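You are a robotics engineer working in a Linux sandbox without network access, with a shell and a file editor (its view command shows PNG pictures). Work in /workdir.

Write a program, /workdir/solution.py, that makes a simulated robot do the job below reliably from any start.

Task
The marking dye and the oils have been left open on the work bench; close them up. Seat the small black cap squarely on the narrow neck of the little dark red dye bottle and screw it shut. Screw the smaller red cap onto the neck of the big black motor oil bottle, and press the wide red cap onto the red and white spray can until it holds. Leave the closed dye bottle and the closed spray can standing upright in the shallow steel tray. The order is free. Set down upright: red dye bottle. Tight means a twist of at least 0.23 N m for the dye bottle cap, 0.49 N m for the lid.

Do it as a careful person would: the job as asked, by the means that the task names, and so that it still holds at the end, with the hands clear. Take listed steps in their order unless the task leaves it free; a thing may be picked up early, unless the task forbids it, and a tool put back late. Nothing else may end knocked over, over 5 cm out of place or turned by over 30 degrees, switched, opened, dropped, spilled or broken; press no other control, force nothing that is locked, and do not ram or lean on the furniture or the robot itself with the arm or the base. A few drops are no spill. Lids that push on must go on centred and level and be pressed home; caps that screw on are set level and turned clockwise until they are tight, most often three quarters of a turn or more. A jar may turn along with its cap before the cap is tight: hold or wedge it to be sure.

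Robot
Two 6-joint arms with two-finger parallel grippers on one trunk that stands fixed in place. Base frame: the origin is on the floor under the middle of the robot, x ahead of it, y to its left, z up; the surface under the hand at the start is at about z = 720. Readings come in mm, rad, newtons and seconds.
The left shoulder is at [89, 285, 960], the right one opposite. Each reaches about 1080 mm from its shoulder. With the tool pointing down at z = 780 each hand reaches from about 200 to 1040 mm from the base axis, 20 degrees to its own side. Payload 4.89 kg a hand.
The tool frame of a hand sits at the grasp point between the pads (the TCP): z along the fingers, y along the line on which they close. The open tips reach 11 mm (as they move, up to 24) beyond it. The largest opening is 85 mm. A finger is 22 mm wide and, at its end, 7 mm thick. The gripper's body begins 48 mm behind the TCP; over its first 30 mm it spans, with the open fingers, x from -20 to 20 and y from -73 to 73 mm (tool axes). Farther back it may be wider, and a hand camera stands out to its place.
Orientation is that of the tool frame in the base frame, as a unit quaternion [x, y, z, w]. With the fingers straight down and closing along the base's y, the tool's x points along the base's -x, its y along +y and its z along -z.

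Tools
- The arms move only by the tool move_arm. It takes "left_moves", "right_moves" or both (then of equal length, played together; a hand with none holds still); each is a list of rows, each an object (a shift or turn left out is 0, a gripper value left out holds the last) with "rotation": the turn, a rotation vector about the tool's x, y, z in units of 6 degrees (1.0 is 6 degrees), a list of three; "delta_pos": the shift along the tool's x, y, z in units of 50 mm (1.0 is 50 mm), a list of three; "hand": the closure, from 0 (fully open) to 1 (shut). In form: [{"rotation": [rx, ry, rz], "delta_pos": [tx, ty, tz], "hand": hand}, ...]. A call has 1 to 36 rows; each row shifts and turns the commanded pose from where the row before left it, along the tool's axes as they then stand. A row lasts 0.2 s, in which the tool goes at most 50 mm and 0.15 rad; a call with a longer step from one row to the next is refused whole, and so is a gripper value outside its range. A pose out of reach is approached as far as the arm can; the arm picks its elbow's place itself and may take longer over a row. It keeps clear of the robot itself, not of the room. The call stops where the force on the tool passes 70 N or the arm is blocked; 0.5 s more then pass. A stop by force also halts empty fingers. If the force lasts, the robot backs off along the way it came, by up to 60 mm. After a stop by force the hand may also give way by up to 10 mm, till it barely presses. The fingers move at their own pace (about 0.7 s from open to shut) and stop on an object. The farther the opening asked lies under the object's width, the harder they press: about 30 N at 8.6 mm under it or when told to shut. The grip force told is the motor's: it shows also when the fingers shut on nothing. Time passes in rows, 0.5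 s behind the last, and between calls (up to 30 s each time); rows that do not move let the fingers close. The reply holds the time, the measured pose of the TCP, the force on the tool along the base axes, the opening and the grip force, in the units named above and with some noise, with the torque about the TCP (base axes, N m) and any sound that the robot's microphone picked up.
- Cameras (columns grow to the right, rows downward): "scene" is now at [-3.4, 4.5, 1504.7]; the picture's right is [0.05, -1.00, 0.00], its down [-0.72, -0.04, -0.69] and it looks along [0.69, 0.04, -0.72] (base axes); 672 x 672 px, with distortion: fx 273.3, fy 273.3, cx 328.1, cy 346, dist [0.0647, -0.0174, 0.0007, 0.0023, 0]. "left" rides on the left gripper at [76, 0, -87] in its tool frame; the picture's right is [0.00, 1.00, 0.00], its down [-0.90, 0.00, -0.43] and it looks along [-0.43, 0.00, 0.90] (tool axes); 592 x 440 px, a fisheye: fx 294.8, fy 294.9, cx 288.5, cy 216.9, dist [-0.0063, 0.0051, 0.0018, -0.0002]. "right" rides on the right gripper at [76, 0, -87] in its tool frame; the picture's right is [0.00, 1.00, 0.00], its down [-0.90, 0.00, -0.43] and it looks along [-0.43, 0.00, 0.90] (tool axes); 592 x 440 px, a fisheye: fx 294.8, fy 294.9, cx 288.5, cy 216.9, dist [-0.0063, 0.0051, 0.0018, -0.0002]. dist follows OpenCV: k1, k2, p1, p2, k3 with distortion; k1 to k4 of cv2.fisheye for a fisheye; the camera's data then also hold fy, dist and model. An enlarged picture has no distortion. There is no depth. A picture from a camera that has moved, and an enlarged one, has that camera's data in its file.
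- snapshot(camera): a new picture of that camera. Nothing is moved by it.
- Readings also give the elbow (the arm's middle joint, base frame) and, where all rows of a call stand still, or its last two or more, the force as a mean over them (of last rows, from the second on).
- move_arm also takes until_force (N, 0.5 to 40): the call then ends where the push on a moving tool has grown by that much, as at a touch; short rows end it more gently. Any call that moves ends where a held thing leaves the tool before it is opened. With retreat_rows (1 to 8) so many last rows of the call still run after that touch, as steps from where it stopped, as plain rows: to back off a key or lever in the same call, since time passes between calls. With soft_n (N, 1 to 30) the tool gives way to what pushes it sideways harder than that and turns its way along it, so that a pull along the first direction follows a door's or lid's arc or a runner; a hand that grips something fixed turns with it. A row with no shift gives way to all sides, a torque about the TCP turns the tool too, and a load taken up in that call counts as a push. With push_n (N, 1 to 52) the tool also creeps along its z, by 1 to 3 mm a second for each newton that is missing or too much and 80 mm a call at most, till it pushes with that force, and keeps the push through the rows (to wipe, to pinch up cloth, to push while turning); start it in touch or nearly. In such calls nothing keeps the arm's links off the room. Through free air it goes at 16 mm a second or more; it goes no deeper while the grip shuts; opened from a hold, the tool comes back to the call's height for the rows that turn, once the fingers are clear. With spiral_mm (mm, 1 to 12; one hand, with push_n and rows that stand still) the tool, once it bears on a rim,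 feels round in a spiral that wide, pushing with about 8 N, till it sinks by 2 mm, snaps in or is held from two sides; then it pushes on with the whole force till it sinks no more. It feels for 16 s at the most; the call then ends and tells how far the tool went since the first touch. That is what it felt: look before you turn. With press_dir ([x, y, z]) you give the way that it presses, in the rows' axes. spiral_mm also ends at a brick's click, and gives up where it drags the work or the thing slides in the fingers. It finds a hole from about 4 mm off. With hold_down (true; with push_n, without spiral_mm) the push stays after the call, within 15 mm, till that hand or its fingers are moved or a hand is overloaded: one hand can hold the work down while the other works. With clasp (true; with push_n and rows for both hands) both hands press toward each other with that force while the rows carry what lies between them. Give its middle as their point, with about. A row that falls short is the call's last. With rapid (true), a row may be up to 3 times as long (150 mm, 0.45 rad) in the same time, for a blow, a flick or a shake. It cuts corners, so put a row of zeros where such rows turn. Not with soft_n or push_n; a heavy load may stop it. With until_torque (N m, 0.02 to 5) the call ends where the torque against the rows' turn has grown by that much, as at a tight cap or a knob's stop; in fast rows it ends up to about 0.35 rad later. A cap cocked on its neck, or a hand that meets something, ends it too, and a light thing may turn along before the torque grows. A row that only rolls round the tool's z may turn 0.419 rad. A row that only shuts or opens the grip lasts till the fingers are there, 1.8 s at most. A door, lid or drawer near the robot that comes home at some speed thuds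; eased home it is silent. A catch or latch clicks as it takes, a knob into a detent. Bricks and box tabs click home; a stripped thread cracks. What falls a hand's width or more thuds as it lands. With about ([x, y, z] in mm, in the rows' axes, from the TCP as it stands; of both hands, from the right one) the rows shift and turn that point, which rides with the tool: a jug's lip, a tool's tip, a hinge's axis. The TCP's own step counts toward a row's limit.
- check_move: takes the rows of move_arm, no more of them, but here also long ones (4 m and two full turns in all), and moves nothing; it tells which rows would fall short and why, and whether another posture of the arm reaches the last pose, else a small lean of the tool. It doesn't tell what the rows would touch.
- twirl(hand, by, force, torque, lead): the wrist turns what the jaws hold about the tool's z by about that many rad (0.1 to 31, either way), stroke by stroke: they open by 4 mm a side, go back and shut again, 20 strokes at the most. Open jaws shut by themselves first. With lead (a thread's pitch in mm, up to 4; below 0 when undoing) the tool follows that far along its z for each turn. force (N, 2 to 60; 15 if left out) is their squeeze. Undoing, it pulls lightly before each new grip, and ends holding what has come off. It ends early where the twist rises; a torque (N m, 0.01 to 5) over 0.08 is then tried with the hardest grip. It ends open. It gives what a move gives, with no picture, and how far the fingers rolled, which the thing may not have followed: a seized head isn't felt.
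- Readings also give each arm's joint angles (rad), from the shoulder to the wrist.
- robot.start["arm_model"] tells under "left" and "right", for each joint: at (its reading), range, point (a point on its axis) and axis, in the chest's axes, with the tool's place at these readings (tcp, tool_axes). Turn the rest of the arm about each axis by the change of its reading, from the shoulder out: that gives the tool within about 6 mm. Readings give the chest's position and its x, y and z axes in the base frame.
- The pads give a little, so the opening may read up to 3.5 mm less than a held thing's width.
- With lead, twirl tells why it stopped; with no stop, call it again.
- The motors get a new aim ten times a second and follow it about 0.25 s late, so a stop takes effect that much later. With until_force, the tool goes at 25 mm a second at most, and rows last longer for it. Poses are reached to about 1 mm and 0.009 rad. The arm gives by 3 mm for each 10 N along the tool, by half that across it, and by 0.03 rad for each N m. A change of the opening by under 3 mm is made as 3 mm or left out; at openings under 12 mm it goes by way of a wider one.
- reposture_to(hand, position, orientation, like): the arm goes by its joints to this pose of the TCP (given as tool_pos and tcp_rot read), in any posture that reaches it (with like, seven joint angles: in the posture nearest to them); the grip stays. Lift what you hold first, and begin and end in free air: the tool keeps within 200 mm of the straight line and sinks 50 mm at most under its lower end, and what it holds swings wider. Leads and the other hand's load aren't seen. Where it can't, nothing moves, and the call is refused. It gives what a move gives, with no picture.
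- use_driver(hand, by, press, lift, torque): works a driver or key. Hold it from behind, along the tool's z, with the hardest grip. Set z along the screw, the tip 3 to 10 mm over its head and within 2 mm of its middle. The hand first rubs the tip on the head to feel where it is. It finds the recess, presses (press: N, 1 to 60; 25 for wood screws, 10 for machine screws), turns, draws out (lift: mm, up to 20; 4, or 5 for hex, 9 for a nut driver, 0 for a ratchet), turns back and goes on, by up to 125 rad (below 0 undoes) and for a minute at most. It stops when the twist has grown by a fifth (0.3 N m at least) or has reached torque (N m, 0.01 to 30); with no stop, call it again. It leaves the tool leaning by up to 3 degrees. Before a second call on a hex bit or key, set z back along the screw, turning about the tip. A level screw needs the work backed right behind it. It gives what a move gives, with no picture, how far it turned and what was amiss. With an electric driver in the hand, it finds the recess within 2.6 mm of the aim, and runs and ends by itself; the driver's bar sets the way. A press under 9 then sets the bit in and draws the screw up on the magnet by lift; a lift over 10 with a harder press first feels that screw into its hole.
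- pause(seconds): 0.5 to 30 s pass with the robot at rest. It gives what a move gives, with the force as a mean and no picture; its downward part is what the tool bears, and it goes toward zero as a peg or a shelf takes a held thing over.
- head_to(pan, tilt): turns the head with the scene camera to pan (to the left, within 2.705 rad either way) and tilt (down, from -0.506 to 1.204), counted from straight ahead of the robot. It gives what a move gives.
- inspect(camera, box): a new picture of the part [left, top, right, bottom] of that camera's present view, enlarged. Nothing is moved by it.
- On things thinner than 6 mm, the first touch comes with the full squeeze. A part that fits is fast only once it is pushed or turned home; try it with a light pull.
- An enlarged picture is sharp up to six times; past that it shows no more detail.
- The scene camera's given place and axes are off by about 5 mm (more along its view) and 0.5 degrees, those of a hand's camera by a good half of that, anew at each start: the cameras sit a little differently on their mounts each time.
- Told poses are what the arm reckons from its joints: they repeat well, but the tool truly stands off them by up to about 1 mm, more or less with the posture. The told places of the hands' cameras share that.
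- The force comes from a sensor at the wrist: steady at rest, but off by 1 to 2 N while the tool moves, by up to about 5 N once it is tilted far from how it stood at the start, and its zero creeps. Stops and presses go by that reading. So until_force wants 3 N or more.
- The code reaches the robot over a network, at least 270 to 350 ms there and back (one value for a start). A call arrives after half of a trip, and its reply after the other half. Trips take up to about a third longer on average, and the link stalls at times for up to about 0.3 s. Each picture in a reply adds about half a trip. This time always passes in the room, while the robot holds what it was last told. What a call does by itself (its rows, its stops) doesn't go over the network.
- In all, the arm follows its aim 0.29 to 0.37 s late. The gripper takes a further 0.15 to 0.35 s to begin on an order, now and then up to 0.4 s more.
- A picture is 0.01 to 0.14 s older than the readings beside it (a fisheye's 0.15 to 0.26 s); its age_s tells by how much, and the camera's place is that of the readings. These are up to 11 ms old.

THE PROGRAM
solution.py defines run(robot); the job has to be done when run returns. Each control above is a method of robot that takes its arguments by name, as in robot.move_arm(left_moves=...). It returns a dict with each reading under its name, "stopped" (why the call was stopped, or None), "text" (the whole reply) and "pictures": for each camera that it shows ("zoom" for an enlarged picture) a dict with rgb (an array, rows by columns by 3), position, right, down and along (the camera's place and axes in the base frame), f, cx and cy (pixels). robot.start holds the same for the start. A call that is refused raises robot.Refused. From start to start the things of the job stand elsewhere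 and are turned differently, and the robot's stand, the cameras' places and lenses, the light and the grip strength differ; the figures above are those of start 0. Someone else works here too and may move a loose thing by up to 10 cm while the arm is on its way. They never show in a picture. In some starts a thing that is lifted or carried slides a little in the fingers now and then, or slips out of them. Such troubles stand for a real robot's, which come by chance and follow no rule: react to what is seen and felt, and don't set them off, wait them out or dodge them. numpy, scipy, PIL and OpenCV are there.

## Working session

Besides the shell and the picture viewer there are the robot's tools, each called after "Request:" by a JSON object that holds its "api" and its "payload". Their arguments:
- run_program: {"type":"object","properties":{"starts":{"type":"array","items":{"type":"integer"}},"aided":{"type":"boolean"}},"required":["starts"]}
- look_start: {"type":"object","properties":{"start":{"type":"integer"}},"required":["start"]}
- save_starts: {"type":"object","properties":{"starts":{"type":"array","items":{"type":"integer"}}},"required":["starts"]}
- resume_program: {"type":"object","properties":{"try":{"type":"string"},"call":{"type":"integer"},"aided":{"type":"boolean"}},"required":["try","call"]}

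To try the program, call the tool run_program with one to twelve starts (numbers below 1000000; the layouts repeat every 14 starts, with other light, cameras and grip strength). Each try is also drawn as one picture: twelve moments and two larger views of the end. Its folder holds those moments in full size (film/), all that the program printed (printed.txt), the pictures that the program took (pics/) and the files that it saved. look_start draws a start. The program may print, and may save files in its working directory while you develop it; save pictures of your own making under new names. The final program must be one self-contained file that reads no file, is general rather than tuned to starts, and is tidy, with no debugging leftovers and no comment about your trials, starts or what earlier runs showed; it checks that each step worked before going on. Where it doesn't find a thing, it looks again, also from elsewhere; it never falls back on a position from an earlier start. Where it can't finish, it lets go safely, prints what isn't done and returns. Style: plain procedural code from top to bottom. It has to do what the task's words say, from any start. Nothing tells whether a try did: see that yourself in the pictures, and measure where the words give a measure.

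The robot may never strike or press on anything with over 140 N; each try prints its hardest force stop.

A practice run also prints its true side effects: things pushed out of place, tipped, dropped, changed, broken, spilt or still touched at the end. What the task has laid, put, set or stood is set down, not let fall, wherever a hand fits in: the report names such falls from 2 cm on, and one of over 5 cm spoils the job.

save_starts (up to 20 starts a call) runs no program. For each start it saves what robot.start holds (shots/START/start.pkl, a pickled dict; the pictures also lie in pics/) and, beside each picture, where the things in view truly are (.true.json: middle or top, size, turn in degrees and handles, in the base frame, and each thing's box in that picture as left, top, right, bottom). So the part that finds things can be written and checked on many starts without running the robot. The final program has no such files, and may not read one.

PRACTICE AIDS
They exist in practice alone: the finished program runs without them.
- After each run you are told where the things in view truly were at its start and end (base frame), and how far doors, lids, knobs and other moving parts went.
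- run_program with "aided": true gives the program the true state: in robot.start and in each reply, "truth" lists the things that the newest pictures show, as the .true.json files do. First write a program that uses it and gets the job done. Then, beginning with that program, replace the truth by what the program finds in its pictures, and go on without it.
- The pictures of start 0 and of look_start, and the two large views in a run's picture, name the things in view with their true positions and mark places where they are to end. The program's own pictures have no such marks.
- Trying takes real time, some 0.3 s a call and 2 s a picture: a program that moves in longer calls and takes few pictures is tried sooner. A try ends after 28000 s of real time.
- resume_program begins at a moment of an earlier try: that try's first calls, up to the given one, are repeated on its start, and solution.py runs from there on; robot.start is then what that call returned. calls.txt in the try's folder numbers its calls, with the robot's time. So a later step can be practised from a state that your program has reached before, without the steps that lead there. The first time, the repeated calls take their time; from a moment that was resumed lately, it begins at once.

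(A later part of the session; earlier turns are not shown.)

Request:
{"api": "run_program", "payload": {"starts": [0,1,3,4,8,9,10,12], "aided": true}}

```text
start 0: the program crashed; ended at 67 s after 38 calls; force stops 0; side effects: none; picture: runs/013_start0/film.png
truly, at the start (base frame, mm): marking dye bottle middle [514.0, 305.0, 789.0], turned 32.0 degrees; steel parts tray middle [956.0, 210.0, 731.0], turned -88.0 degrees; motor oil bottle middle [594.0, -20.0, 831.0], turned -174.0 degrees; penetrating oil can middle [402.0, -253.0, 801.0], turned 98.0 degrees; worn dressing stone middle [980.0, 650.0, 1055.0], turned -100.0 degrees; bench scale middle [751.0, 240.0, 729.0], turned -90.0 degrees; bench scale tare button middle [665.0, 185.0, 739.0], slid to -0.0 (shut 0.0, open 2.0); long tee wrench middle [953.0, 504.0, 790.0], turned -104.0 degrees; grease tin lid middle [965.0, 662.0, 926.0], turned -90.0 degrees; steel tee bracket middle [715.0, -280.0, 757.0], turned -86.0 degrees; lid middle [451.0, -90.0, 743.0], turned -90.0 degrees; worn dressing stone middle [1065.0, 605.0, 1057.0], turned -55.0 degrees; grease tin middle [965.0, 662.0, 867.0], turned -90.0 degrees; middle tee wrench middle [1030.0, 494.0, 805.0], turned -52.0 degrees
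truly, at the end (base frame, mm): marking dye bottle middle [514.0, 305.0, 789.0], turned 32.0 degrees; steel parts tray middle [956.0, 210.0, 731.0], turned -88.0 degrees; motor oil bottle middle [594.0, -20.0, 831.0], turned -174.0 degrees; penetrating oil can middle [402.0, -253.0, 801.0], turned 98.0 degrees; pliers middle [793.0, -23.0, 728.0], turned 5.0 degrees; wire brush middle [776.0, 65.0, 740.0], turned 0.0 degrees; bench scale tare button middle [665.0, 185.0, 739.0], slid to -0.0 (shut 0.0, open 2.0); lid middle [451.0, -90.0, 743.0], turned -90.0 degrees; lid middle [441.0, 50.0, 731.0], turned -90.0 degrees; steel pipe foot middle [840.0, -150.0, 759.0], turned -90.0 degrees; dye bottle cap middle [471.0, 150.0, 727.0], turned -90.0 degrees; bench scale middle [751.0, 240.0, 729.0], turned -90.0 degrees; steel tee bracket middle [715.0, -280.0, 757.0], turned -86.0 degrees; steel base plate middle [845.0, -285.0, 736.0], turned -93.0 degrees
truly, parts that move: bench scale tare button slides from 0 (shut) to 2 (open) mm: -0 at the start, -0 to -0 on the way, -0 at the end
Traceback (most recent call last):
  File "solution.py", line 322, in run
    travel('right', (t[0], t[1], 1030, 20, 0)); out[n+'_wide'] = look('right', (t[0], t[1], 740), 0.6)
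    ~~~~~~^^^^^^^^^^^^^^^^^^^^^^^^^^^^^^^^^^^^
  File "solution.py", line 271, in travel
    raise RuntimeError(f'there is no clear way for the {hand} hand')
RuntimeError: there is no clear way for the right hand

start 1: the program ran to its end; ended at 72 s after 44 calls; force stops 0; side effects: none; picture: runs/013_start1/film.png
truly, at the start (base frame, mm): marking dye bottle middle [332.0, 238.0, 789.0], turned 5.0 degrees; steel parts tray middle [715.0, 205.0, 731.0], turned -88.0 degrees; motor oil bottle middle [341.0, 72.0, 831.0], turned 103.0 degrees; penetrating oil can middle [358.0, -118.0, 801.0], turned -31.0 degrees; worn dressing stone middle [765.0, 525.0, 1059.0], turned -65.0 degrees; worn dressing stone middle [780.0, 600.0, 1055.0], turned -100.0 degrees; worn dressing stone middle [865.0, 555.0, 1057.0], turned -55.0 degrees; grease tin lid middle [765.0, 612.0, 926.0], turned -90.0 degrees; grease tin middle [765.0, 612.0, 867.0], turned -90.0 degrees; sanding drum middle [945.0, 522.0, 1051.0], turned -90.0 degrees; steel pipe foot middle [640.0, -200.0, 759.0], turned -90.0 degrees; long tee wrench middle [753.0, 454.0, 790.0], turned -104.0 degrees; sanding drum middle [940.0, 615.0, 1065.0], turned -90.0 degrees; middle tee wrench middle [830.0, 444.0, 805.0], turned -52.0 degrees; pliers middle [552.0, -28.0, 728.0], turned 5.0 degrees; wad of cotton waste middle [935.0, 520.0, 951.0]
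truly, at the end (base frame, mm): marking dye bottle middle [332.0, 238.0, 789.0], turned 5.0 degrees; steel parts tray middle [715.0, 205.0, 731.0], turned -88.0 degrees; motor oil bottle middle [341.0, 72.0, 831.0], turned 103.0 degrees; penetrating oil can middle [358.0, -118.0, 801.0], turned -31.0 degrees; bench scale tare button middle [424.0, 180.0, 739.0], slid to -0.0 (shut 0.0, open 2.0); bench scale middle [510.0, 235.0, 729.0], turned -90.0 degrees; dye bottle cap middle [230.0, 145.0, 727.0], turned -90.0 degrees; wire brush middle [535.0, 60.0, 740.0], turned 0.0 degrees; worn dressing stone middle [765.0, 525.0, 1059.0], turned -65.0 degrees; lid middle [200.0, 45.0, 731.0], turned -90.0 degrees; pliers middle [552.0, -28.0, 728.0], turned 5.0 degrees; worn dressing stone middle [780.0, 600.0, 1055.0], turned -100.0 degrees; long tee wrench middle [753.0, 454.0, 790.0], turned -104.0 degrees; lid middle [210.0, -95.0, 743.0], turned -90.0 degrees; grease tin lid middle [765.0, 612.0, 926.0], turned -90.0 degrees; worn dressing stone middle [865.0, 555.0, 1057.0], turned -55.0 degrees
truly, parts that move: bench scale tare button slides from 0 (shut) to 2 (open) mm: -0 at the start, -0 to -0 on the way, -0 at the end
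['dye', 'tray', 'oil', 'can', 'dye cap', 'oil cap', 'can cap']

start 3: the program ran to its end; ended at 69 s after 44 calls; force stops 0; side effects: none; picture: runs/013_start3/film.png
truly, at the start (base frame, mm): marking dye bottle middle [293.0, 103.0, 789.0], turned 18.0 degrees; steel parts tray middle [797.0, 202.0, 731.0], turned 112.0 degrees; motor oil bottle middle [362.0, -115.0, 831.0], turned -65.0 degrees; penetrating oil can middle [259.0, -250.0, 801.0], turned -62.0 degrees; steel tee bracket middle [565.0, -330.0, 757.0], turned -86.0 degrees; bench scale middle [505.0, 190.0, 729.0], turned -90.0 degrees; earth magnet middle [698.0, -476.0, 755.0], turned -115.0 degrees; bench scale tare button middle [419.0, 135.0, 739.0], slid to -0.0 (shut 0.0, open 2.0); steel base plate middle [695.0, -335.0, 736.0], turned -93.0 degrees; wire brush middle [530.0, 15.0, 740.0], turned 0.0 degrees; steel pipe foot middle [690.0, -200.0, 759.0], turned -90.0 degrees; drive wheel middle [700.0, -715.0, 850.0], turned to 0.0 degrees (shut 0.0, open 360.0); pliers middle [547.0, -73.0, 728.0], turned 5.0 degrees; angle iron offcut middle [825.0, -400.0, 735.0], turned -96.0 degrees
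truly, at the end (base frame, mm): marking dye bottle middle [293.0, 103.0, 789.0], turned 18.0 degrees; steel parts tray middle [797.0, 202.0, 731.0], turned 112.0 degrees; motor oil bottle middle [362.0, -115.0, 831.0], turned -65.0 degrees; penetrating oil can middle [259.0, -250.0, 801.0], turned -62.0 degrees; bench scale tare button middle [419.0, 135.0, 739.0], slid to -0.0 (shut 0.0, open 2.0); dye bottle cap middle [225.0, 100.0, 727.0], turned -90.0 degrees; bench scale middle [505.0, 190.0, 729.0], turned -90.0 degrees; lid middle [195.0, 0.0, 731.0], turned -90.0 degrees; wire brush middle [530.0, 15.0, 740.0], turned 0.0 degrees; pliers middle [547.0, -73.0, 728.0], turned 5.0 degrees; lid middle [205.0, -140.0, 743.0], turned -90.0 degrees; worn dressing stone middle [815.0, 525.0, 1059.0], turned -65.0 degrees; worn dressing stone middle [830.0, 600.0, 1055.0], turned -100.0 degrees
truly, parts that move: bench scale tare button slides from 0 (shut) to 2 (open) mm: -0 at the start, -0 to -0 on the way, -0 at the end; drive wheel turns from 0 (shut) to 360 (open) degrees: 0 at the start, 0 to 0 on the way, 0 at the end
['dye', 'tray', 'oil', 'can', 'dye cap', 'oil cap', 'can cap']

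start 4: the program ran to its end; ended at 73 s after 42 calls; force stops 0; side effects: none; picture: runs/013_start4/film.png
truly, at the start (base frame, mm): marking dye bottle middle [380.0, 252.0, 789.0], turned 131.0 degrees; steel parts tray middle [863.0, 234.0, 731.0], turned 1.0 degrees; motor oil bottle middle [377.0, -145.0, 831.0], turned 96.0 degrees; penetrating oil can middle [410.0, -267.0, 801.0], turned 86.0 degrees; steel tee bracket middle [615.0, -330.0, 757.0], turned -86.0 degrees; earth magnet middle [748.0, -476.0, 755.0], turned -115.0 degrees; steel base plate middle [745.0, -335.0, 736.0], turned -93.0 degrees; worn dressing stone middle [865.0, 525.0, 1059.0], turned -65.0 degrees; steel pipe foot middle [740.0, -200.0, 759.0], turned -90.0 degrees; drive wheel middle [750.0, -715.0, 850.0], turned to 0.0 degrees (shut 0.0, open 360.0); angle iron offcut middle [875.0, -400.0, 735.0], turned -96.0 degrees; steel lug middle [860.0, -230.0, 735.0], turned -75.0 degrees; bench scale middle [574.0, 190.0, 729.0], turned -90.0 degrees
truly, at the end (base frame, mm): marking dye bottle middle [380.0, 252.0, 789.0], turned 131.0 degrees; steel parts tray middle [863.0, 234.0, 731.0], turned 1.0 degrees; motor oil bottle middle [377.0, -145.0, 831.0], turned 96.0 degrees; penetrating oil can middle [410.0, -267.0, 801.0], turned 86.0 degrees; bench scale tare button middle [488.0, 135.0, 739.0], slid to -0.0 (shut 0.0, open 2.0); dye bottle cap middle [294.0, 100.0, 727.0], turned -90.0 degrees; bench scale middle [574.0, 190.0, 729.0], turned -90.0 degrees; lid middle [264.0, 0.0, 731.0], turned -90.0 degrees; wire brush middle [599.0, 15.0, 740.0], turned 0.0 degrees; worn dressing stone middle [865.0, 525.0, 1059.0], turned -65.0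 degrees; lid middle [274.0, -140.0, 743.0], turned -90.0 degrees
truly, parts that move: drive wheel turns from 0 (shut) to 360 (open) degrees: 0 at the start, 0 to 0 on the way, 0 at the end; bench scale tare button slides from 0 (shut) to 2 (open) mm: -0 at the start, -0 to -0 on the way, -0 at the end
['dye', 'tray', 'oil', 'can', 'dye cap', 'oil cap', 'can cap']

start 8: the program ran to its end; ended at 75 s after 44 calls; force stops 0; side effects: none; picture: runs/013_start8/film.png
truly, at the start (base frame, mm): marking dye bottle middle [312.0, 133.0, 789.0], turned 2.0 degrees; steel parts tray middle [831.0, 167.0, 731.0], turned -99.0 degrees; motor oil bottle middle [388.0, -51.0, 831.0], turned 26.0 degrees; penetrating oil can middle [310.0, -222.0, 801.0], turned 74.0 degrees; steel tee bracket middle [565.0, -280.0, 757.0], turned -86.0 degrees; bench scale tare button middle [440.0, 185.0, 739.0], slid to -0.0 (shut 0.0, open 2.0); bench scale middle [526.0, 240.0, 729.0], turned -90.0 degrees; wire brush middle [551.0, 65.0, 740.0], turned 0.0 degrees; steel base plate middle [695.0, -285.0, 736.0], turned -93.0 degrees; steel pipe foot middle [690.0, -150.0, 759.0], turned -90.0 degrees; earth magnet middle [698.0, -426.0, 755.0], turned -115.0 degrees; pliers middle [568.0, -23.0, 728.0], turned 5.0 degrees
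truly, at the end (base frame, mm): marking dye bottle middle [312.0, 133.0, 789.0], turned 2.0 degrees; steel parts tray middle [831.0, 167.0, 731.0], turned -99.0 degrees; motor oil bottle middle [388.0, -51.0, 831.0], turned 26.0 degrees; penetrating oil can middle [310.0, -222.0, 801.0], turned 74.0 degrees; bench scale tare button middle [440.0, 185.0, 739.0], slid to -0.0 (shut 0.0, open 2.0); dye bottle cap middle [246.0, 150.0, 727.0], turned -90.0 degrees; lid middle [216.0, 50.0, 731.0], turned -90.0 degrees; bench scale middle [526.0, 240.0, 729.0], turned -90.0 degrees; wire brush middle [551.0, 65.0, 740.0], turned 0.0 degrees; pliers middle [568.0, -23.0, 728.0], turned 5.0 degrees; lid middle [226.0, -90.0, 743.0], turned -90.0 degrees; worn dressing stone middle [815.0, 575.0, 1059.0], turned -65.0 degrees
truly, parts that move: bench scale tare button slides from 0 (shut) to 2 (open) mm: -0 at the start, -0 to -0 on the way, -0 at the end; drive wheel turns from 0 (shut) to 360 (open) degrees: 0 at the start, 0 to 0 on the way, 0 at the end
['dye', 'tray', 'oil', 'can', 'dye cap', 'oil cap', 'can cap']

start 9: the program ran to its end; ended at 72 s after 44 calls; force stops 0; side effects: none; picture: runs/013_start9/film.png
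truly, at the start (base frame, mm): marking dye bottle middle [388.0, 215.0, 789.0], turned -12.0 degrees; steel parts tray middle [844.0, 160.0, 731.0], turned -94.0 degrees; motor oil bottle middle [412.0, -117.0, 831.0], turned 82.0 degrees; penetrating oil can middle [228.0, -239.0, 801.0], turned -36.0 degrees; steel tee bracket middle [565.0, -330.0, 757.0], turned -86.0 degrees; steel base plate middle [695.0, -335.0, 736.0], turned -93.0 degrees; steel pipe foot middle [690.0, -200.0, 759.0], turned -90.0 degrees; earth magnet middle [698.0, -476.0, 755.0], turned -115.0 degrees; steel lug middle [810.0, -230.0, 735.0], turned -75.0 degrees; bench scale tare button middle [503.0, 135.0, 739.0], slid to -0.0 (shut 0.0, open 2.0); bench scale middle [589.0, 190.0, 729.0], turned -90.0 degrees; worn dressing stone middle [815.0, 525.0, 1059.0], turned -65.0 degrees; angle iron offcut middle [825.0, -400.0, 735.0], turned -96.0 degrees; pliers middle [631.0, -73.0, 728.0], turned 5.0 degrees
truly, at the end (base frame, mm): marking dye bottle middle [388.0, 215.0, 789.0], turned -12.0 degrees; steel parts tray middle [844.0, 160.0, 731.0], turned -94.0 degrees; motor oil bottle middle [412.0, -117.0, 831.0], turned 82.0 degrees; penetrating oil can middle [228.0, -239.0, 801.0], turned -36.0 degrees; bench scale tare button middle [503.0, 135.0, 739.0], slid to -0.0 (shut 0.0, open 2.0); bench scale middle [589.0, 190.0, 729.0], turned -90.0 degrees; dye bottle cap middle [309.0, 100.0, 727.0], turned -90.0 degrees; lid middle [279.0, 0.0, 731.0], turned -90.0 degrees; wire brush middle [614.0, 15.0, 740.0], turned 0.0 degrees; worn dressing stone middle [815.0, 525.0, 1059.0], turned -65.0 degrees; pliers middle [631.0, -73.0, 728.0], turned 5.0 degrees; long tee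 wrench middle [803.0, 454.0, 790.0], turned -104.0 degrees; lid middle [289.0, -140.0, 743.0], turned -90.0 degrees
truly, parts that move: bench scale tare button slides from 0 (shut) to 2 (open) mm: -0 at the start, -0 to -0 on the way, -0 at the end
['dye', 'tray', 'oil', 'can', 'dye cap', 'oil cap', 'can cap']

start 10: the program ran to its end; ended at 73 s after 44 calls; force stops 0; side effects: none; picture: runs/013_start10/film.png
truly, at the start (base frame, mm): marking dye bottle middle [293.0, 159.0, 789.0], turned -167.0 degrees; steel parts tray middle [830.0, 156.0, 731.0], turned -179.0 degrees; motor oil bottle middle [349.0, -44.0, 831.0], turned 87.0 degrees; penetrating oil can middle [415.0, -371.0, 801.0], turned 88.0 degrees; steel tee bracket middle [565.0, -380.0, 757.0], turned -86.0 degrees; steel base plate middle [695.0, -385.0, 736.0], turned -93.0 degrees; earth magnet middle [698.0, -526.0, 755.0], turned -115.0 degrees; steel pipe foot middle [690.0, -250.0, 759.0], turned -90.0 degrees; bench scale tare button middle [508.0, 85.0, 739.0], slid to -0.0 (shut 0.0, open 2.0); angle iron offcut middle [825.0, -450.0, 735.0], turned -96.0 degrees; drive wheel middle [700.0, -765.0, 850.0], turned to 0.0 degrees (shut 0.0, open 360.0); steel lug middle [810.0, -280.0, 735.0], turned -75.0 degrees
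truly, at the end (base frame, mm): marking dye bottle middle [293.0, 159.0, 789.0], turned -167.0 degrees; steel parts tray middle [830.0, 156.0, 731.0], turned -179.0 degrees; motor oil bottle middle [349.0, -44.0, 831.0], turned 87.0 degrees; penetrating oil can middle [415.0, -371.0, 801.0], turned 88.0 degrees; dye bottle cap middle [314.0, 50.0, 727.0], turned -90.0 degrees; bench scale tare button middle [508.0, 85.0, 739.0], slid to -0.0 (shut 0.0, open 2.0); lid middle [284.0, -50.0, 731.0], turned -90.0 degrees; bench scale middle [594.0, 140.0, 729.0], turned -90.0 degrees; worn dressing stone middle [815.0, 475.0, 1059.0], turned -65.0 degrees; worn dressing stone middle [830.0, 550.0, 1055.0], turned -100.0 degrees; wire brush middle [619.0, -35.0, 740.0], turned 0.0 degrees; lid middle [294.0, -190.0, 743.0], turned -90.0 degrees; grease tin lid middle [815.0, 562.0, 926.0], turned -90.0 degrees
truly, parts that move: bench scale tare button slides from 0 (shut) to 2 (open) mm: -0 at the start, -0 to -0 on the way, -0 at the end; drive wheel turns from 0 (shut) to 360 (open) degrees: 0 at the start, 0 to 0 on the way, 0 at the end
['dye', 'tray', 'oil', 'can', 'dye cap', 'oil cap', 'can cap']

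start 12: the program ran to its end; ended at 76 s after 44 calls; force stops 0; side effects: none; picture: runs/013_start12/film.png
truly, at the start (base frame, mm): marking dye bottle middle [318.0, 268.0, 789.0], turned 28.0 degrees; steel parts tray middle [898.0, 152.0, 731.0], turned 101.0 degrees; motor oil bottle middle [424.0, 53.0, 831.0], turned 144.0 degrees; penetrating oil can middle [413.0, -102.0, 801.0], turned -155.0 degrees; worn dressing stone middle [865.0, 575.0, 1059.0], turned -65.0 degrees; bench scale middle [610.0, 286.0, 729.0], turned -90.0 degrees; bench scale tare button middle [524.0, 231.0, 739.0], slid to -0.0 (shut 0.0, open 2.0); pliers middle [652.0, 23.0, 728.0], turned 5.0 degrees; steel pipe foot middle [740.0, -150.0, 759.0], turned -90.0 degrees; steel tee bracket middle [615.0, -280.0, 757.0], turned -86.0 degrees; wire brush middle [635.0, 111.0, 740.0], turned 0.0 degrees; worn dressing stone middle [880.0, 650.0, 1055.0], turned -100.0 degrees; lid middle [310.0, -44.0, 743.0], turned -90.0 degrees; long tee wrench middle [853.0, 504.0, 790.0], turned -104.0 degrees; grease tin lid middle [865.0, 662.0, 926.0], turned -90.0 degrees; steel base plate middle [745.0, -285.0, 736.0], turned -93.0 degrees
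truly, at the end (base frame, mm): marking dye bottle middle [318.0, 268.0, 789.0], turned 28.0 degrees; steel parts tray middle [898.0, 152.0, 731.0], turned 101.0 degrees; motor oil bottle middle [424.0, 53.0, 831.0], turned 144.0 degrees; penetrating oil can middle [413.0, -102.0, 801.0], turned -155.0 degrees; dye bottle cap middle [330.0, 196.0, 727.0], turned -90.0 degrees; bench scale tare button middle [524.0, 231.0, 739.0], slid to -0.0 (shut 0.0, open 2.0); lid middle [300.0, 96.0, 731.0], turned -90.0 degrees; bench scale middle [610.0, 286.0, 729.0], turned -90.0 degrees; lid middle [310.0, -44.0, 743.0], turned -90.0 degrees; wire brush middle [635.0, 111.0, 740.0], turned 0.0 degrees; pliers middle [652.0, 23.0, 728.0], turned 5.0 degrees
truly, parts that move: bench scale tare button slides from 0 (shut) to 2 (open) mm: -0 at the start, -0 to -0 on the way, -0 at the end
['dye', 'tray', 'oil', 'can', 'dye cap', 'oil cap', 'can cap']
```

```bash
cd /workdir; ls runs
```

```text
002_start3
003_start3
004_start0
005_start0
006_start0
007_start0
008_start10
009_start11
010_start0
011_start0
013_start0
013_start1
013_start10
013_start12
013_start3
013_start4
013_start8
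013_start9
```

```bash
cd /workdir && ls && ls src dev runs
```

```text
dev
pics
runs
shots
solution.py
src
start0
dev:
a.png
base.py
e1.py
e2.py
e3.py
e4.py
e5.py
e6.py
e7.py
mont.py
p1.py
scenes0.png
scenes12.png
scenes4.png
scenes8.png
t1.py
t2.py
v1.py
v2.py
v3.py
vis0.py

runs:
002_start3
003_start3
004_start0
005_start0
006_start0
007_start0
008_start10
009_start11
010_start0
011_start0
013_start0
013_start1
013_start10
013_start12
013_start3
013_start4
013_start8
013_start9

src:
a_head.py
b_arm.py
c_move.py
```

```bash
cd /workdir && cat src/a_head.py src/b_arm.py src/c_move.py
```

```text
"""Cap the dye bottle, the motor oil bottle and the spray can; stand the dye bottle and the can in the tray.

Lengths are in mm and angles in degrees, in the base frame. A hand's pose is (x, y, z, yaw, tilt): at
yaw 0 and tilt 0 the fingers point down with the camera on the robot's side, and a positive tilt swings
the fingers toward the camera's side. A thing's place is (x, y, yaw) on the bench.
"""
import cv2
import numpy as np
from scipy import optimize, spatial
from scipy.spatial.transform import Rotation

BENCH = 720.0
UP = np.array([0.0, 0.0, 1.0])
SIDE = {'left': 1.0, 'right': -1.0}
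OTHER = {'left': 'right', 'right': 'left'}
PARKED = {'left': (480.0, 360.0, 1150.0, 0.0, 0.0), 'right': (480.0, -380.0, 1150.0, 0.0, 0.0)}
CAMERA_ON_TOOL = np.array([76.0, 0.0, -87.0])
CAMERA_AXES = np.array([[0.0, 1.0, 0.0], [-0.902, 0.0, -0.431], [-0.431, 0.0, 0.902]])

# Shapes as level sections: (height, half length, half width, corner radius).
SHAPES = {
    'dye cap': [(z, r, r, r) for z, r in ((0, 14), (13, 14), (14, 13))],
    'oil cap': [(z, r, r, r) for z, r in ((0, 20), (20.5, 20), (22, 18.5))],
    'can cap': [(z, r, r, r) for z, r in ((0, 33), (43, 33), (46, 30))],
    'dye': [(z, r, r, r) for z, r in ((0, 26), (3, 28), (99, 28), (112, 23), (125, 12))],
    'can': [(z, r, r, r) for z, r in ((0, 33), (125, 33), (138, 26), (146, 16))],
    'oil': [(0, 55, 26, 12), (5, 58.5, 29, 14), (160, 58.5, 29, 14), (180, 48, 26, 16), (200, 17, 17, 17)],
    'tray': [(0, 108, 68, 6), (22, 110, 70, 6)],
}
# The room that each thing takes, with its cap on, as upright prisms in the same form.
BULK = {
    'dye cap': [(14, 14, 14, 14)], 'oil cap': [(22, 20, 20, 20)], 'can cap': [(46, 33, 33, 33)],
    'dye': [(108, 28, 28, 28), (121, 21, 21, 21), (147, 14, 14, 14)],
    'can': [(172, 33, 33, 33)],
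    'oil': [(175, 58.5, 29, 14), (195, 45, 26, 16), (232, 20, 20, 20)],
    'tray': [(22, 110, 70, 6)],
}

state = {}


# ---------------------------------------------------------------- the arms and the room around them

def unit(v):
    return v / np.maximum(np.linalg.norm(v, axis=-1, keepdims=True), 1e-9)


def wrapped(angle, period=360.0):
    return (angle + period / 2) % period - period / 2


def tool_axes(poses):
    """The tool's x, y and z axes, as the columns of a matrix for each pose."""
    yaw, tilt = np.radians(poses[..., 3]), np.radians(poses[..., 4])[..., None]
    ahead = np.stack([-np.cos(yaw), -np.sin(yaw), 0 * yaw], axis=-1)
    x = ahead * np.cos(tilt) + UP * np.sin(tilt)
    z = ahead * np.sin(tilt) - UP * np.cos(tilt)
    return np.stack([x, np.cross(z, x), z], axis=-1)


def moved(pose, x=0.0, y=0.0, z=0.0, yaw=0.0, ahead=0.0):
    """The pose shifted along the base's axes and along the fingers, and turned about the vertical."""
    pose = np.asarray(pose, float)
    return pose + [x, y, z, yaw, 0.0] + np.append(ahead * tool_axes(pose)[:, 2], [0.0, 0.0])


def shoulder(hand):
    return np.array([60.0, 420.0 * SIDE[hand], 960.0])


def heading(hand, wrist):
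    """The direction of the plane in which the arm bends, in rad."""
    reach = wrist - shoulder(hand)
    span = np.maximum(np.hypot(reach[..., 0], reach[..., 1]), 134.0)
    return np.arctan2(reach[..., 1], reach[..., 0]) + SIDE[hand] * np.arcsin(134.0 / span)


def tip_reach(opening):
    """How far the fingertips stand beyond the TCP."""
    return float(np.interp(opening, (14, 28, 40, 50, 66, 76, 85), (24.3, 23.8, 22.6, 21.0, 17.4, 14.4, 11.0)))


def hand_balls(opening):
    """Balls (x, y, z, radius) in the tool's axes that cover the fingers, and those that cover the rest."""
    tip, half = tip_reach(opening), opening / 2
    finger = [(7, half + 4, tip - 4, 4), (7, half + 4, tip - 14, 4), (6, half + 7, tip - 26, 7),
              (10, half + 7, tip - 42, 9), (8, half + 21, tip - 54, 10), (8, half / 2 + 41, tip - 75, 10),
              (8, half / 3 + 50, tip - 97, 10)]
    fingers = [(sx * x, sy * y, z, r) for x, y, z, r in finger for sx in (-1, 1) for sy in (-1, 1)]
    body = [(x, y, -58, 10) for x in (-10, 10) for y in (-12, 12)] + [(0, y, -82, 22) for y in (-18, 18)]
    body += [(29 * np.cos(a), 29 * np.sin(a), -112, 9) for a in np.arange(8) * np.pi / 4]
    body += [(-46, y, z, 11) for y in (-9, 9) for z in (-97, -116)] + [(82, 0, -102, 20), (52, 0, -118, 11)]
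    body += [(0, 0, z, 40) for z in range(-140, -290, -28)]
    return np.array(fingers, float), np.array(body, float)


def arm_balls(hand, poses, opening):
    """Centres and radii of balls that cover hand and arm, fingers first, and whether each pose is in reach."""
    axes = tool_axes(poses)
    wrist = poses[:, :3] - 242.0 * axes[:, :, 2]
    turn = heading(hand, wrist)
    out = np.stack([np.cos(turn), np.sin(turn), 0 * turn], axis=-1)
    inward = SIDE[hand] * np.cross(out, UP)
    hinge = np.cross(axes[:, :, 2], np.cross(UP, out))
    forearm_end = wrist - 100.0 * unit(hinge) - 134.0 * inward
    line = forearm_end - shoulder(hand)
    span = np.linalg.norm(line, axis=1)
    rise = np.arctan2(line[:, 2], (line * out).sum(axis=1))
    rise += np.arccos(np.clip((425.0 ** 2 + span ** 2 - 392.0 ** 2) / (850.0 * span), -1, 1))
    elbow = shoulder(hand) + 425.0 * (out * np.cos(rise)[:, None] + UP * np.sin(rise)[:, None])
    roll = np.degrees(np.arccos(np.clip(-(axes[:, :, 0] * unit(hinge)).sum(axis=1), -1, 1)))
    in_reach = (span > 170) & (span < 806) & (np.linalg.norm(hinge, axis=1) > 0.3) & (roll < 168)
    in_reach &= np.abs(poses[:, 3] - np.degrees(turn)) < 180
    links = [(shoulder(hand) + 138 * inward, elbow + 138 * inward, 62, 9), (elbow, forearm_end, 50, 9),
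             (forearm_end - 20 * inward, forearm_end + 150 * inward, 44, 5),
             (forearm_end + 134 * inward - 20 * unit(hinge), wrist, 44, 4),
             (shoulder(hand) + 0 * inward, shoulder(hand) + 150 * inward, 66, 4)]
    balls = np.vstack(hand_balls(opening))
    centres = [poses[:, None, :3] + balls[:, :3] @ axes.transpose(0, 2, 1)]
    centres += [np.linspace(a, b, count, axis=1) for a, b, _, count in links]
    radii = np.concatenate([balls[:, 3]] + [np.full(count, r) for _, _, r, count in links])
    return np.concatenate(centres, axis=1), radii, in_reach


def in_plan(points, place):
    """The points' x and y in the axes of a thing at that place."""
    c, s = np.cos(np.radians(place[2])), np.sin(np.radians(place[2]))
    return (points[..., :2] - place[:2]) @ np.array([[c, -s], [s, c]])


def prism_distance(points, place, prism):
    height, length, width, corner = prism
    over = np.abs(in_plan(points, place)) - [length - corner, width - corner]
    beside = np.linalg.norm(np.maximum(over, 0), axis=-1) + np.minimum(over.max(axis=-1), 0) - corner
    above = points[..., 2] - BENCH - height
    return np.hypot(np.maximum(beside, 0), np.maximum(above, 0)) + np.minimum(np.maximum(beside, above), 0)


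def clearance(hand, poses, opening, touching=(), load=(), other_pose=None):
    """The least gap at each pose between the arm, with its load, and all else; -1000 where out of reach.

    The load is a list of balls in the tool's axes. The things named in touching do not count.
    """
    poses = np.atleast_2d(np.asarray(poses, float))
    centres, radii, in_reach = arm_balls(hand, poses, opening)
    fingers, body = (len(balls) for balls in hand_balls(opening))
    x, y, z = np.moveaxis(centres, 2, 0)
    # The bench's low clutter, the cage wall with its shelves and hanging tools, the robot's own plate.
    gaps = [(z - radii - BENCH - np.where(y > -60, 30, 55))[:, fingers:], 625 - y - radii,
            np.maximum.reduce([720 - x, 450 - y, z - 1120]) - radii,
            np.maximum.reduce([720 - x, 385 - y, z - 960]) - radii,
            np.hypot(np.maximum(x - 162, 0), np.maximum(z - 798, 0)) - radii]
    own = np.linalg.norm(centres[:, :fingers + body - 4, None] - centres[:, None, -31:-13], axis=3)
    gaps.append((own - radii[:fingers + body - 4, None] - radii[-31:-13]).min(axis=2))
    gaps.append((np.linalg.norm(centres[:, :fingers + body] - centres[:, -1:], axis=2) - radii[:fingers + body] - 66))
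    if len(load):
        load = np.asarray(load, float)
        carried = poses[:, None, :3] + load[:, :3] @ tool_axes(poses).transpose(0, 2, 1)
        centres, radii = np.concatenate([centres, carried], axis=1), np.append(radii, load[:, 3])
    for name, place in state['places'].items():
        if name not in touching:
            gaps += [prism_distance(centres, place, prism) - radii for prism in BULK[name]]
    other = OTHER[hand]
    other_pose = pose_of(other) if other_pose is None else other_pose
    theirs, their_radii, _ = arm_balls(other, other_pose[None], reading(other, 'gripper_width'))
    between = spatial.distance.cdist(centres.reshape(-1, 3), theirs[0]) - their_radii
    gaps.append(between.min(axis=1).reshape(len(poses), -1) - radii)
    return np.where(in_reach, np.concatenate(gaps, axis=1).min(axis=1), -1000.0)


# ---------------------------------------------------------------- moving

def call(control, **arguments):
    reply = getattr(state['robot'], control)(**arguments)
    if 'left_tool_pos' in reply:
        state['reply'] = reply
    return reply


def reading(hand, what):
    return np.array(state['reply'][f'{hand}_{what}'], float)


def measured_axes(hand):
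    return Rotation.from_quat(reading(hand, 'tcp_rot')).as_matrix()


def pose_of(hand):
    position, axes = reading(hand, 'tool_pos'), measured_axes(hand)
    middle = np.degrees(heading(hand, position - 242.0 * axes[:, 2]))
    yaw = middle + wrapped(np.degrees(np.arctan2(-axes[0, 1], axes[1, 1])) - middle)
    return np.append(position, [yaw, np.degrees(np.arctan2(axes[2, 0], -axes[2, 2]))])


def path_through(corners, step=40.0, turn=7.5):
    """Poses along straight legs from corner to corner, one for each row, easing in and out of each leg."""
    poses = []
    for a, b in zip(corners, corners[1:]):
        change = np.asarray(b, float) - a
        rows = max(np.linalg.norm(change[:3]) / step, np.linalg.norm(change[3:]) / turn)
        count = int(np.ceil(rows)) + (2 if rows > 0.5 else 0)
        pace = np.minimum(1.0, (np.minimum(np.arange(count), np.arange(count)[::-1]) + 1) / 3)
        poses += [a + change * done for done in np.cumsum(pace) / pace.sum()]
    return np.array(poses or [corners[-1]], float)


def rows_along(hand, poses):
    position, axes = reading(hand, 'tool_pos'), measured_axes(hand)
    rows = []
    for pose, next_axes in zip(poses, tool_axes(poses)):
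        turn = Rotation.from_matrix(axes.T @ next_axes).as_rotvec(degrees=True)
        rows.append({'rotation': (turn / 6).tolist(), 'delta_pos': (axes.T @ (pose[:3] - position) / 50).tolist()})
        position, axes = pose[:3], next_axes
    return rows


def play(hand, rows, **options):
    """Play the rows; return why they were stopped, or None."""
    for first in range(0, len(rows), 36):
        reply = call('move_arm', **{f'{hand}_moves': rows[first:first + 36]}, **options)
        if 'out of reach' in reply['text']:
            raise RuntimeError(f'the {hand} hand could not get where it was sent')
        if reply['stopped']:
            return reply['stopped']
    return None


def glide(hand, *corners, step=40.0, turn=7.5):
    """Move through free air along straight legs."""
    stopped = play(hand, rows_along(hand, path_through([pose_of(hand), *corners], step, turn)))
    if stopped:
        raise RuntimeError(f'the {hand} hand was stopped: {stopped}')


def feel(hand, goal, force, step=4.0):
    """Move slowly toward the goal; return whether something was touched on the way."""
    return play(hand, rows_along(hand, path_through([pose_of(hand), goal], step)), until_force=force) is not None


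def set_opening(hand, opening):
    play(hand, [{'hand': float(np.clip(1 - opening / 85, 0, 1))}])
    return float(reading(hand, 'gripper_width'))


def route(hand, goal, start=None, touching=(), load=()):
    """The lowest way to the goal that keeps clear of everything, as (gap, corners)."""
    start = pose_of(hand) if start is None else start
    goal = np.asarray(goal, float)
    opening = float(reading(hand, 'gripper_width'))
    wanted = min(30.0, clearance(hand, [start, goal], opening, touching, load).min() - 3)
    ways = [[goal]]
    for height in (860, 930, 1000, 1060, 1120, 1180):
        up, over = (moved(end, z=max(0.0, height - end[2])) for end in (start, goal))
        ways += [[up, over, goal], [up, np.append(over[:3], up[3:]), over, goal],
                 [up, np.append(up[:3], over[3:]), over, goal],
                 [up, np.append(up[:4], 0.0), np.append(over[:4], 0.0), over, goal]]
    best = (-np.inf, [goal])
    for corners in ways:
        gap = clearance(hand, path_through([start, *corners], 20.0, 6.0), opening, touching, load).min()
        if gap > best[0]:
            best = (gap, corners)
        if gap >= wanted > -500:
            break
    return best


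def travel(hand, goal, touching=(), load=(), step=40.0):
    gap, corners = route(hand, goal, None, touching, load)
    here = clearance(hand, pose_of(hand), float(reading(hand, 'gripper_width')), touching, load)[0]
    if gap < min(0.0, here - 3):
        raise RuntimeError(f'there is no clear way for the {hand} hand')
    glide(hand, *corners, step=step)


def park(hand):
    if np.abs(pose_of(hand) - PARKED[hand]).max() > 5:
        travel(hand, PARKED[hand])
```

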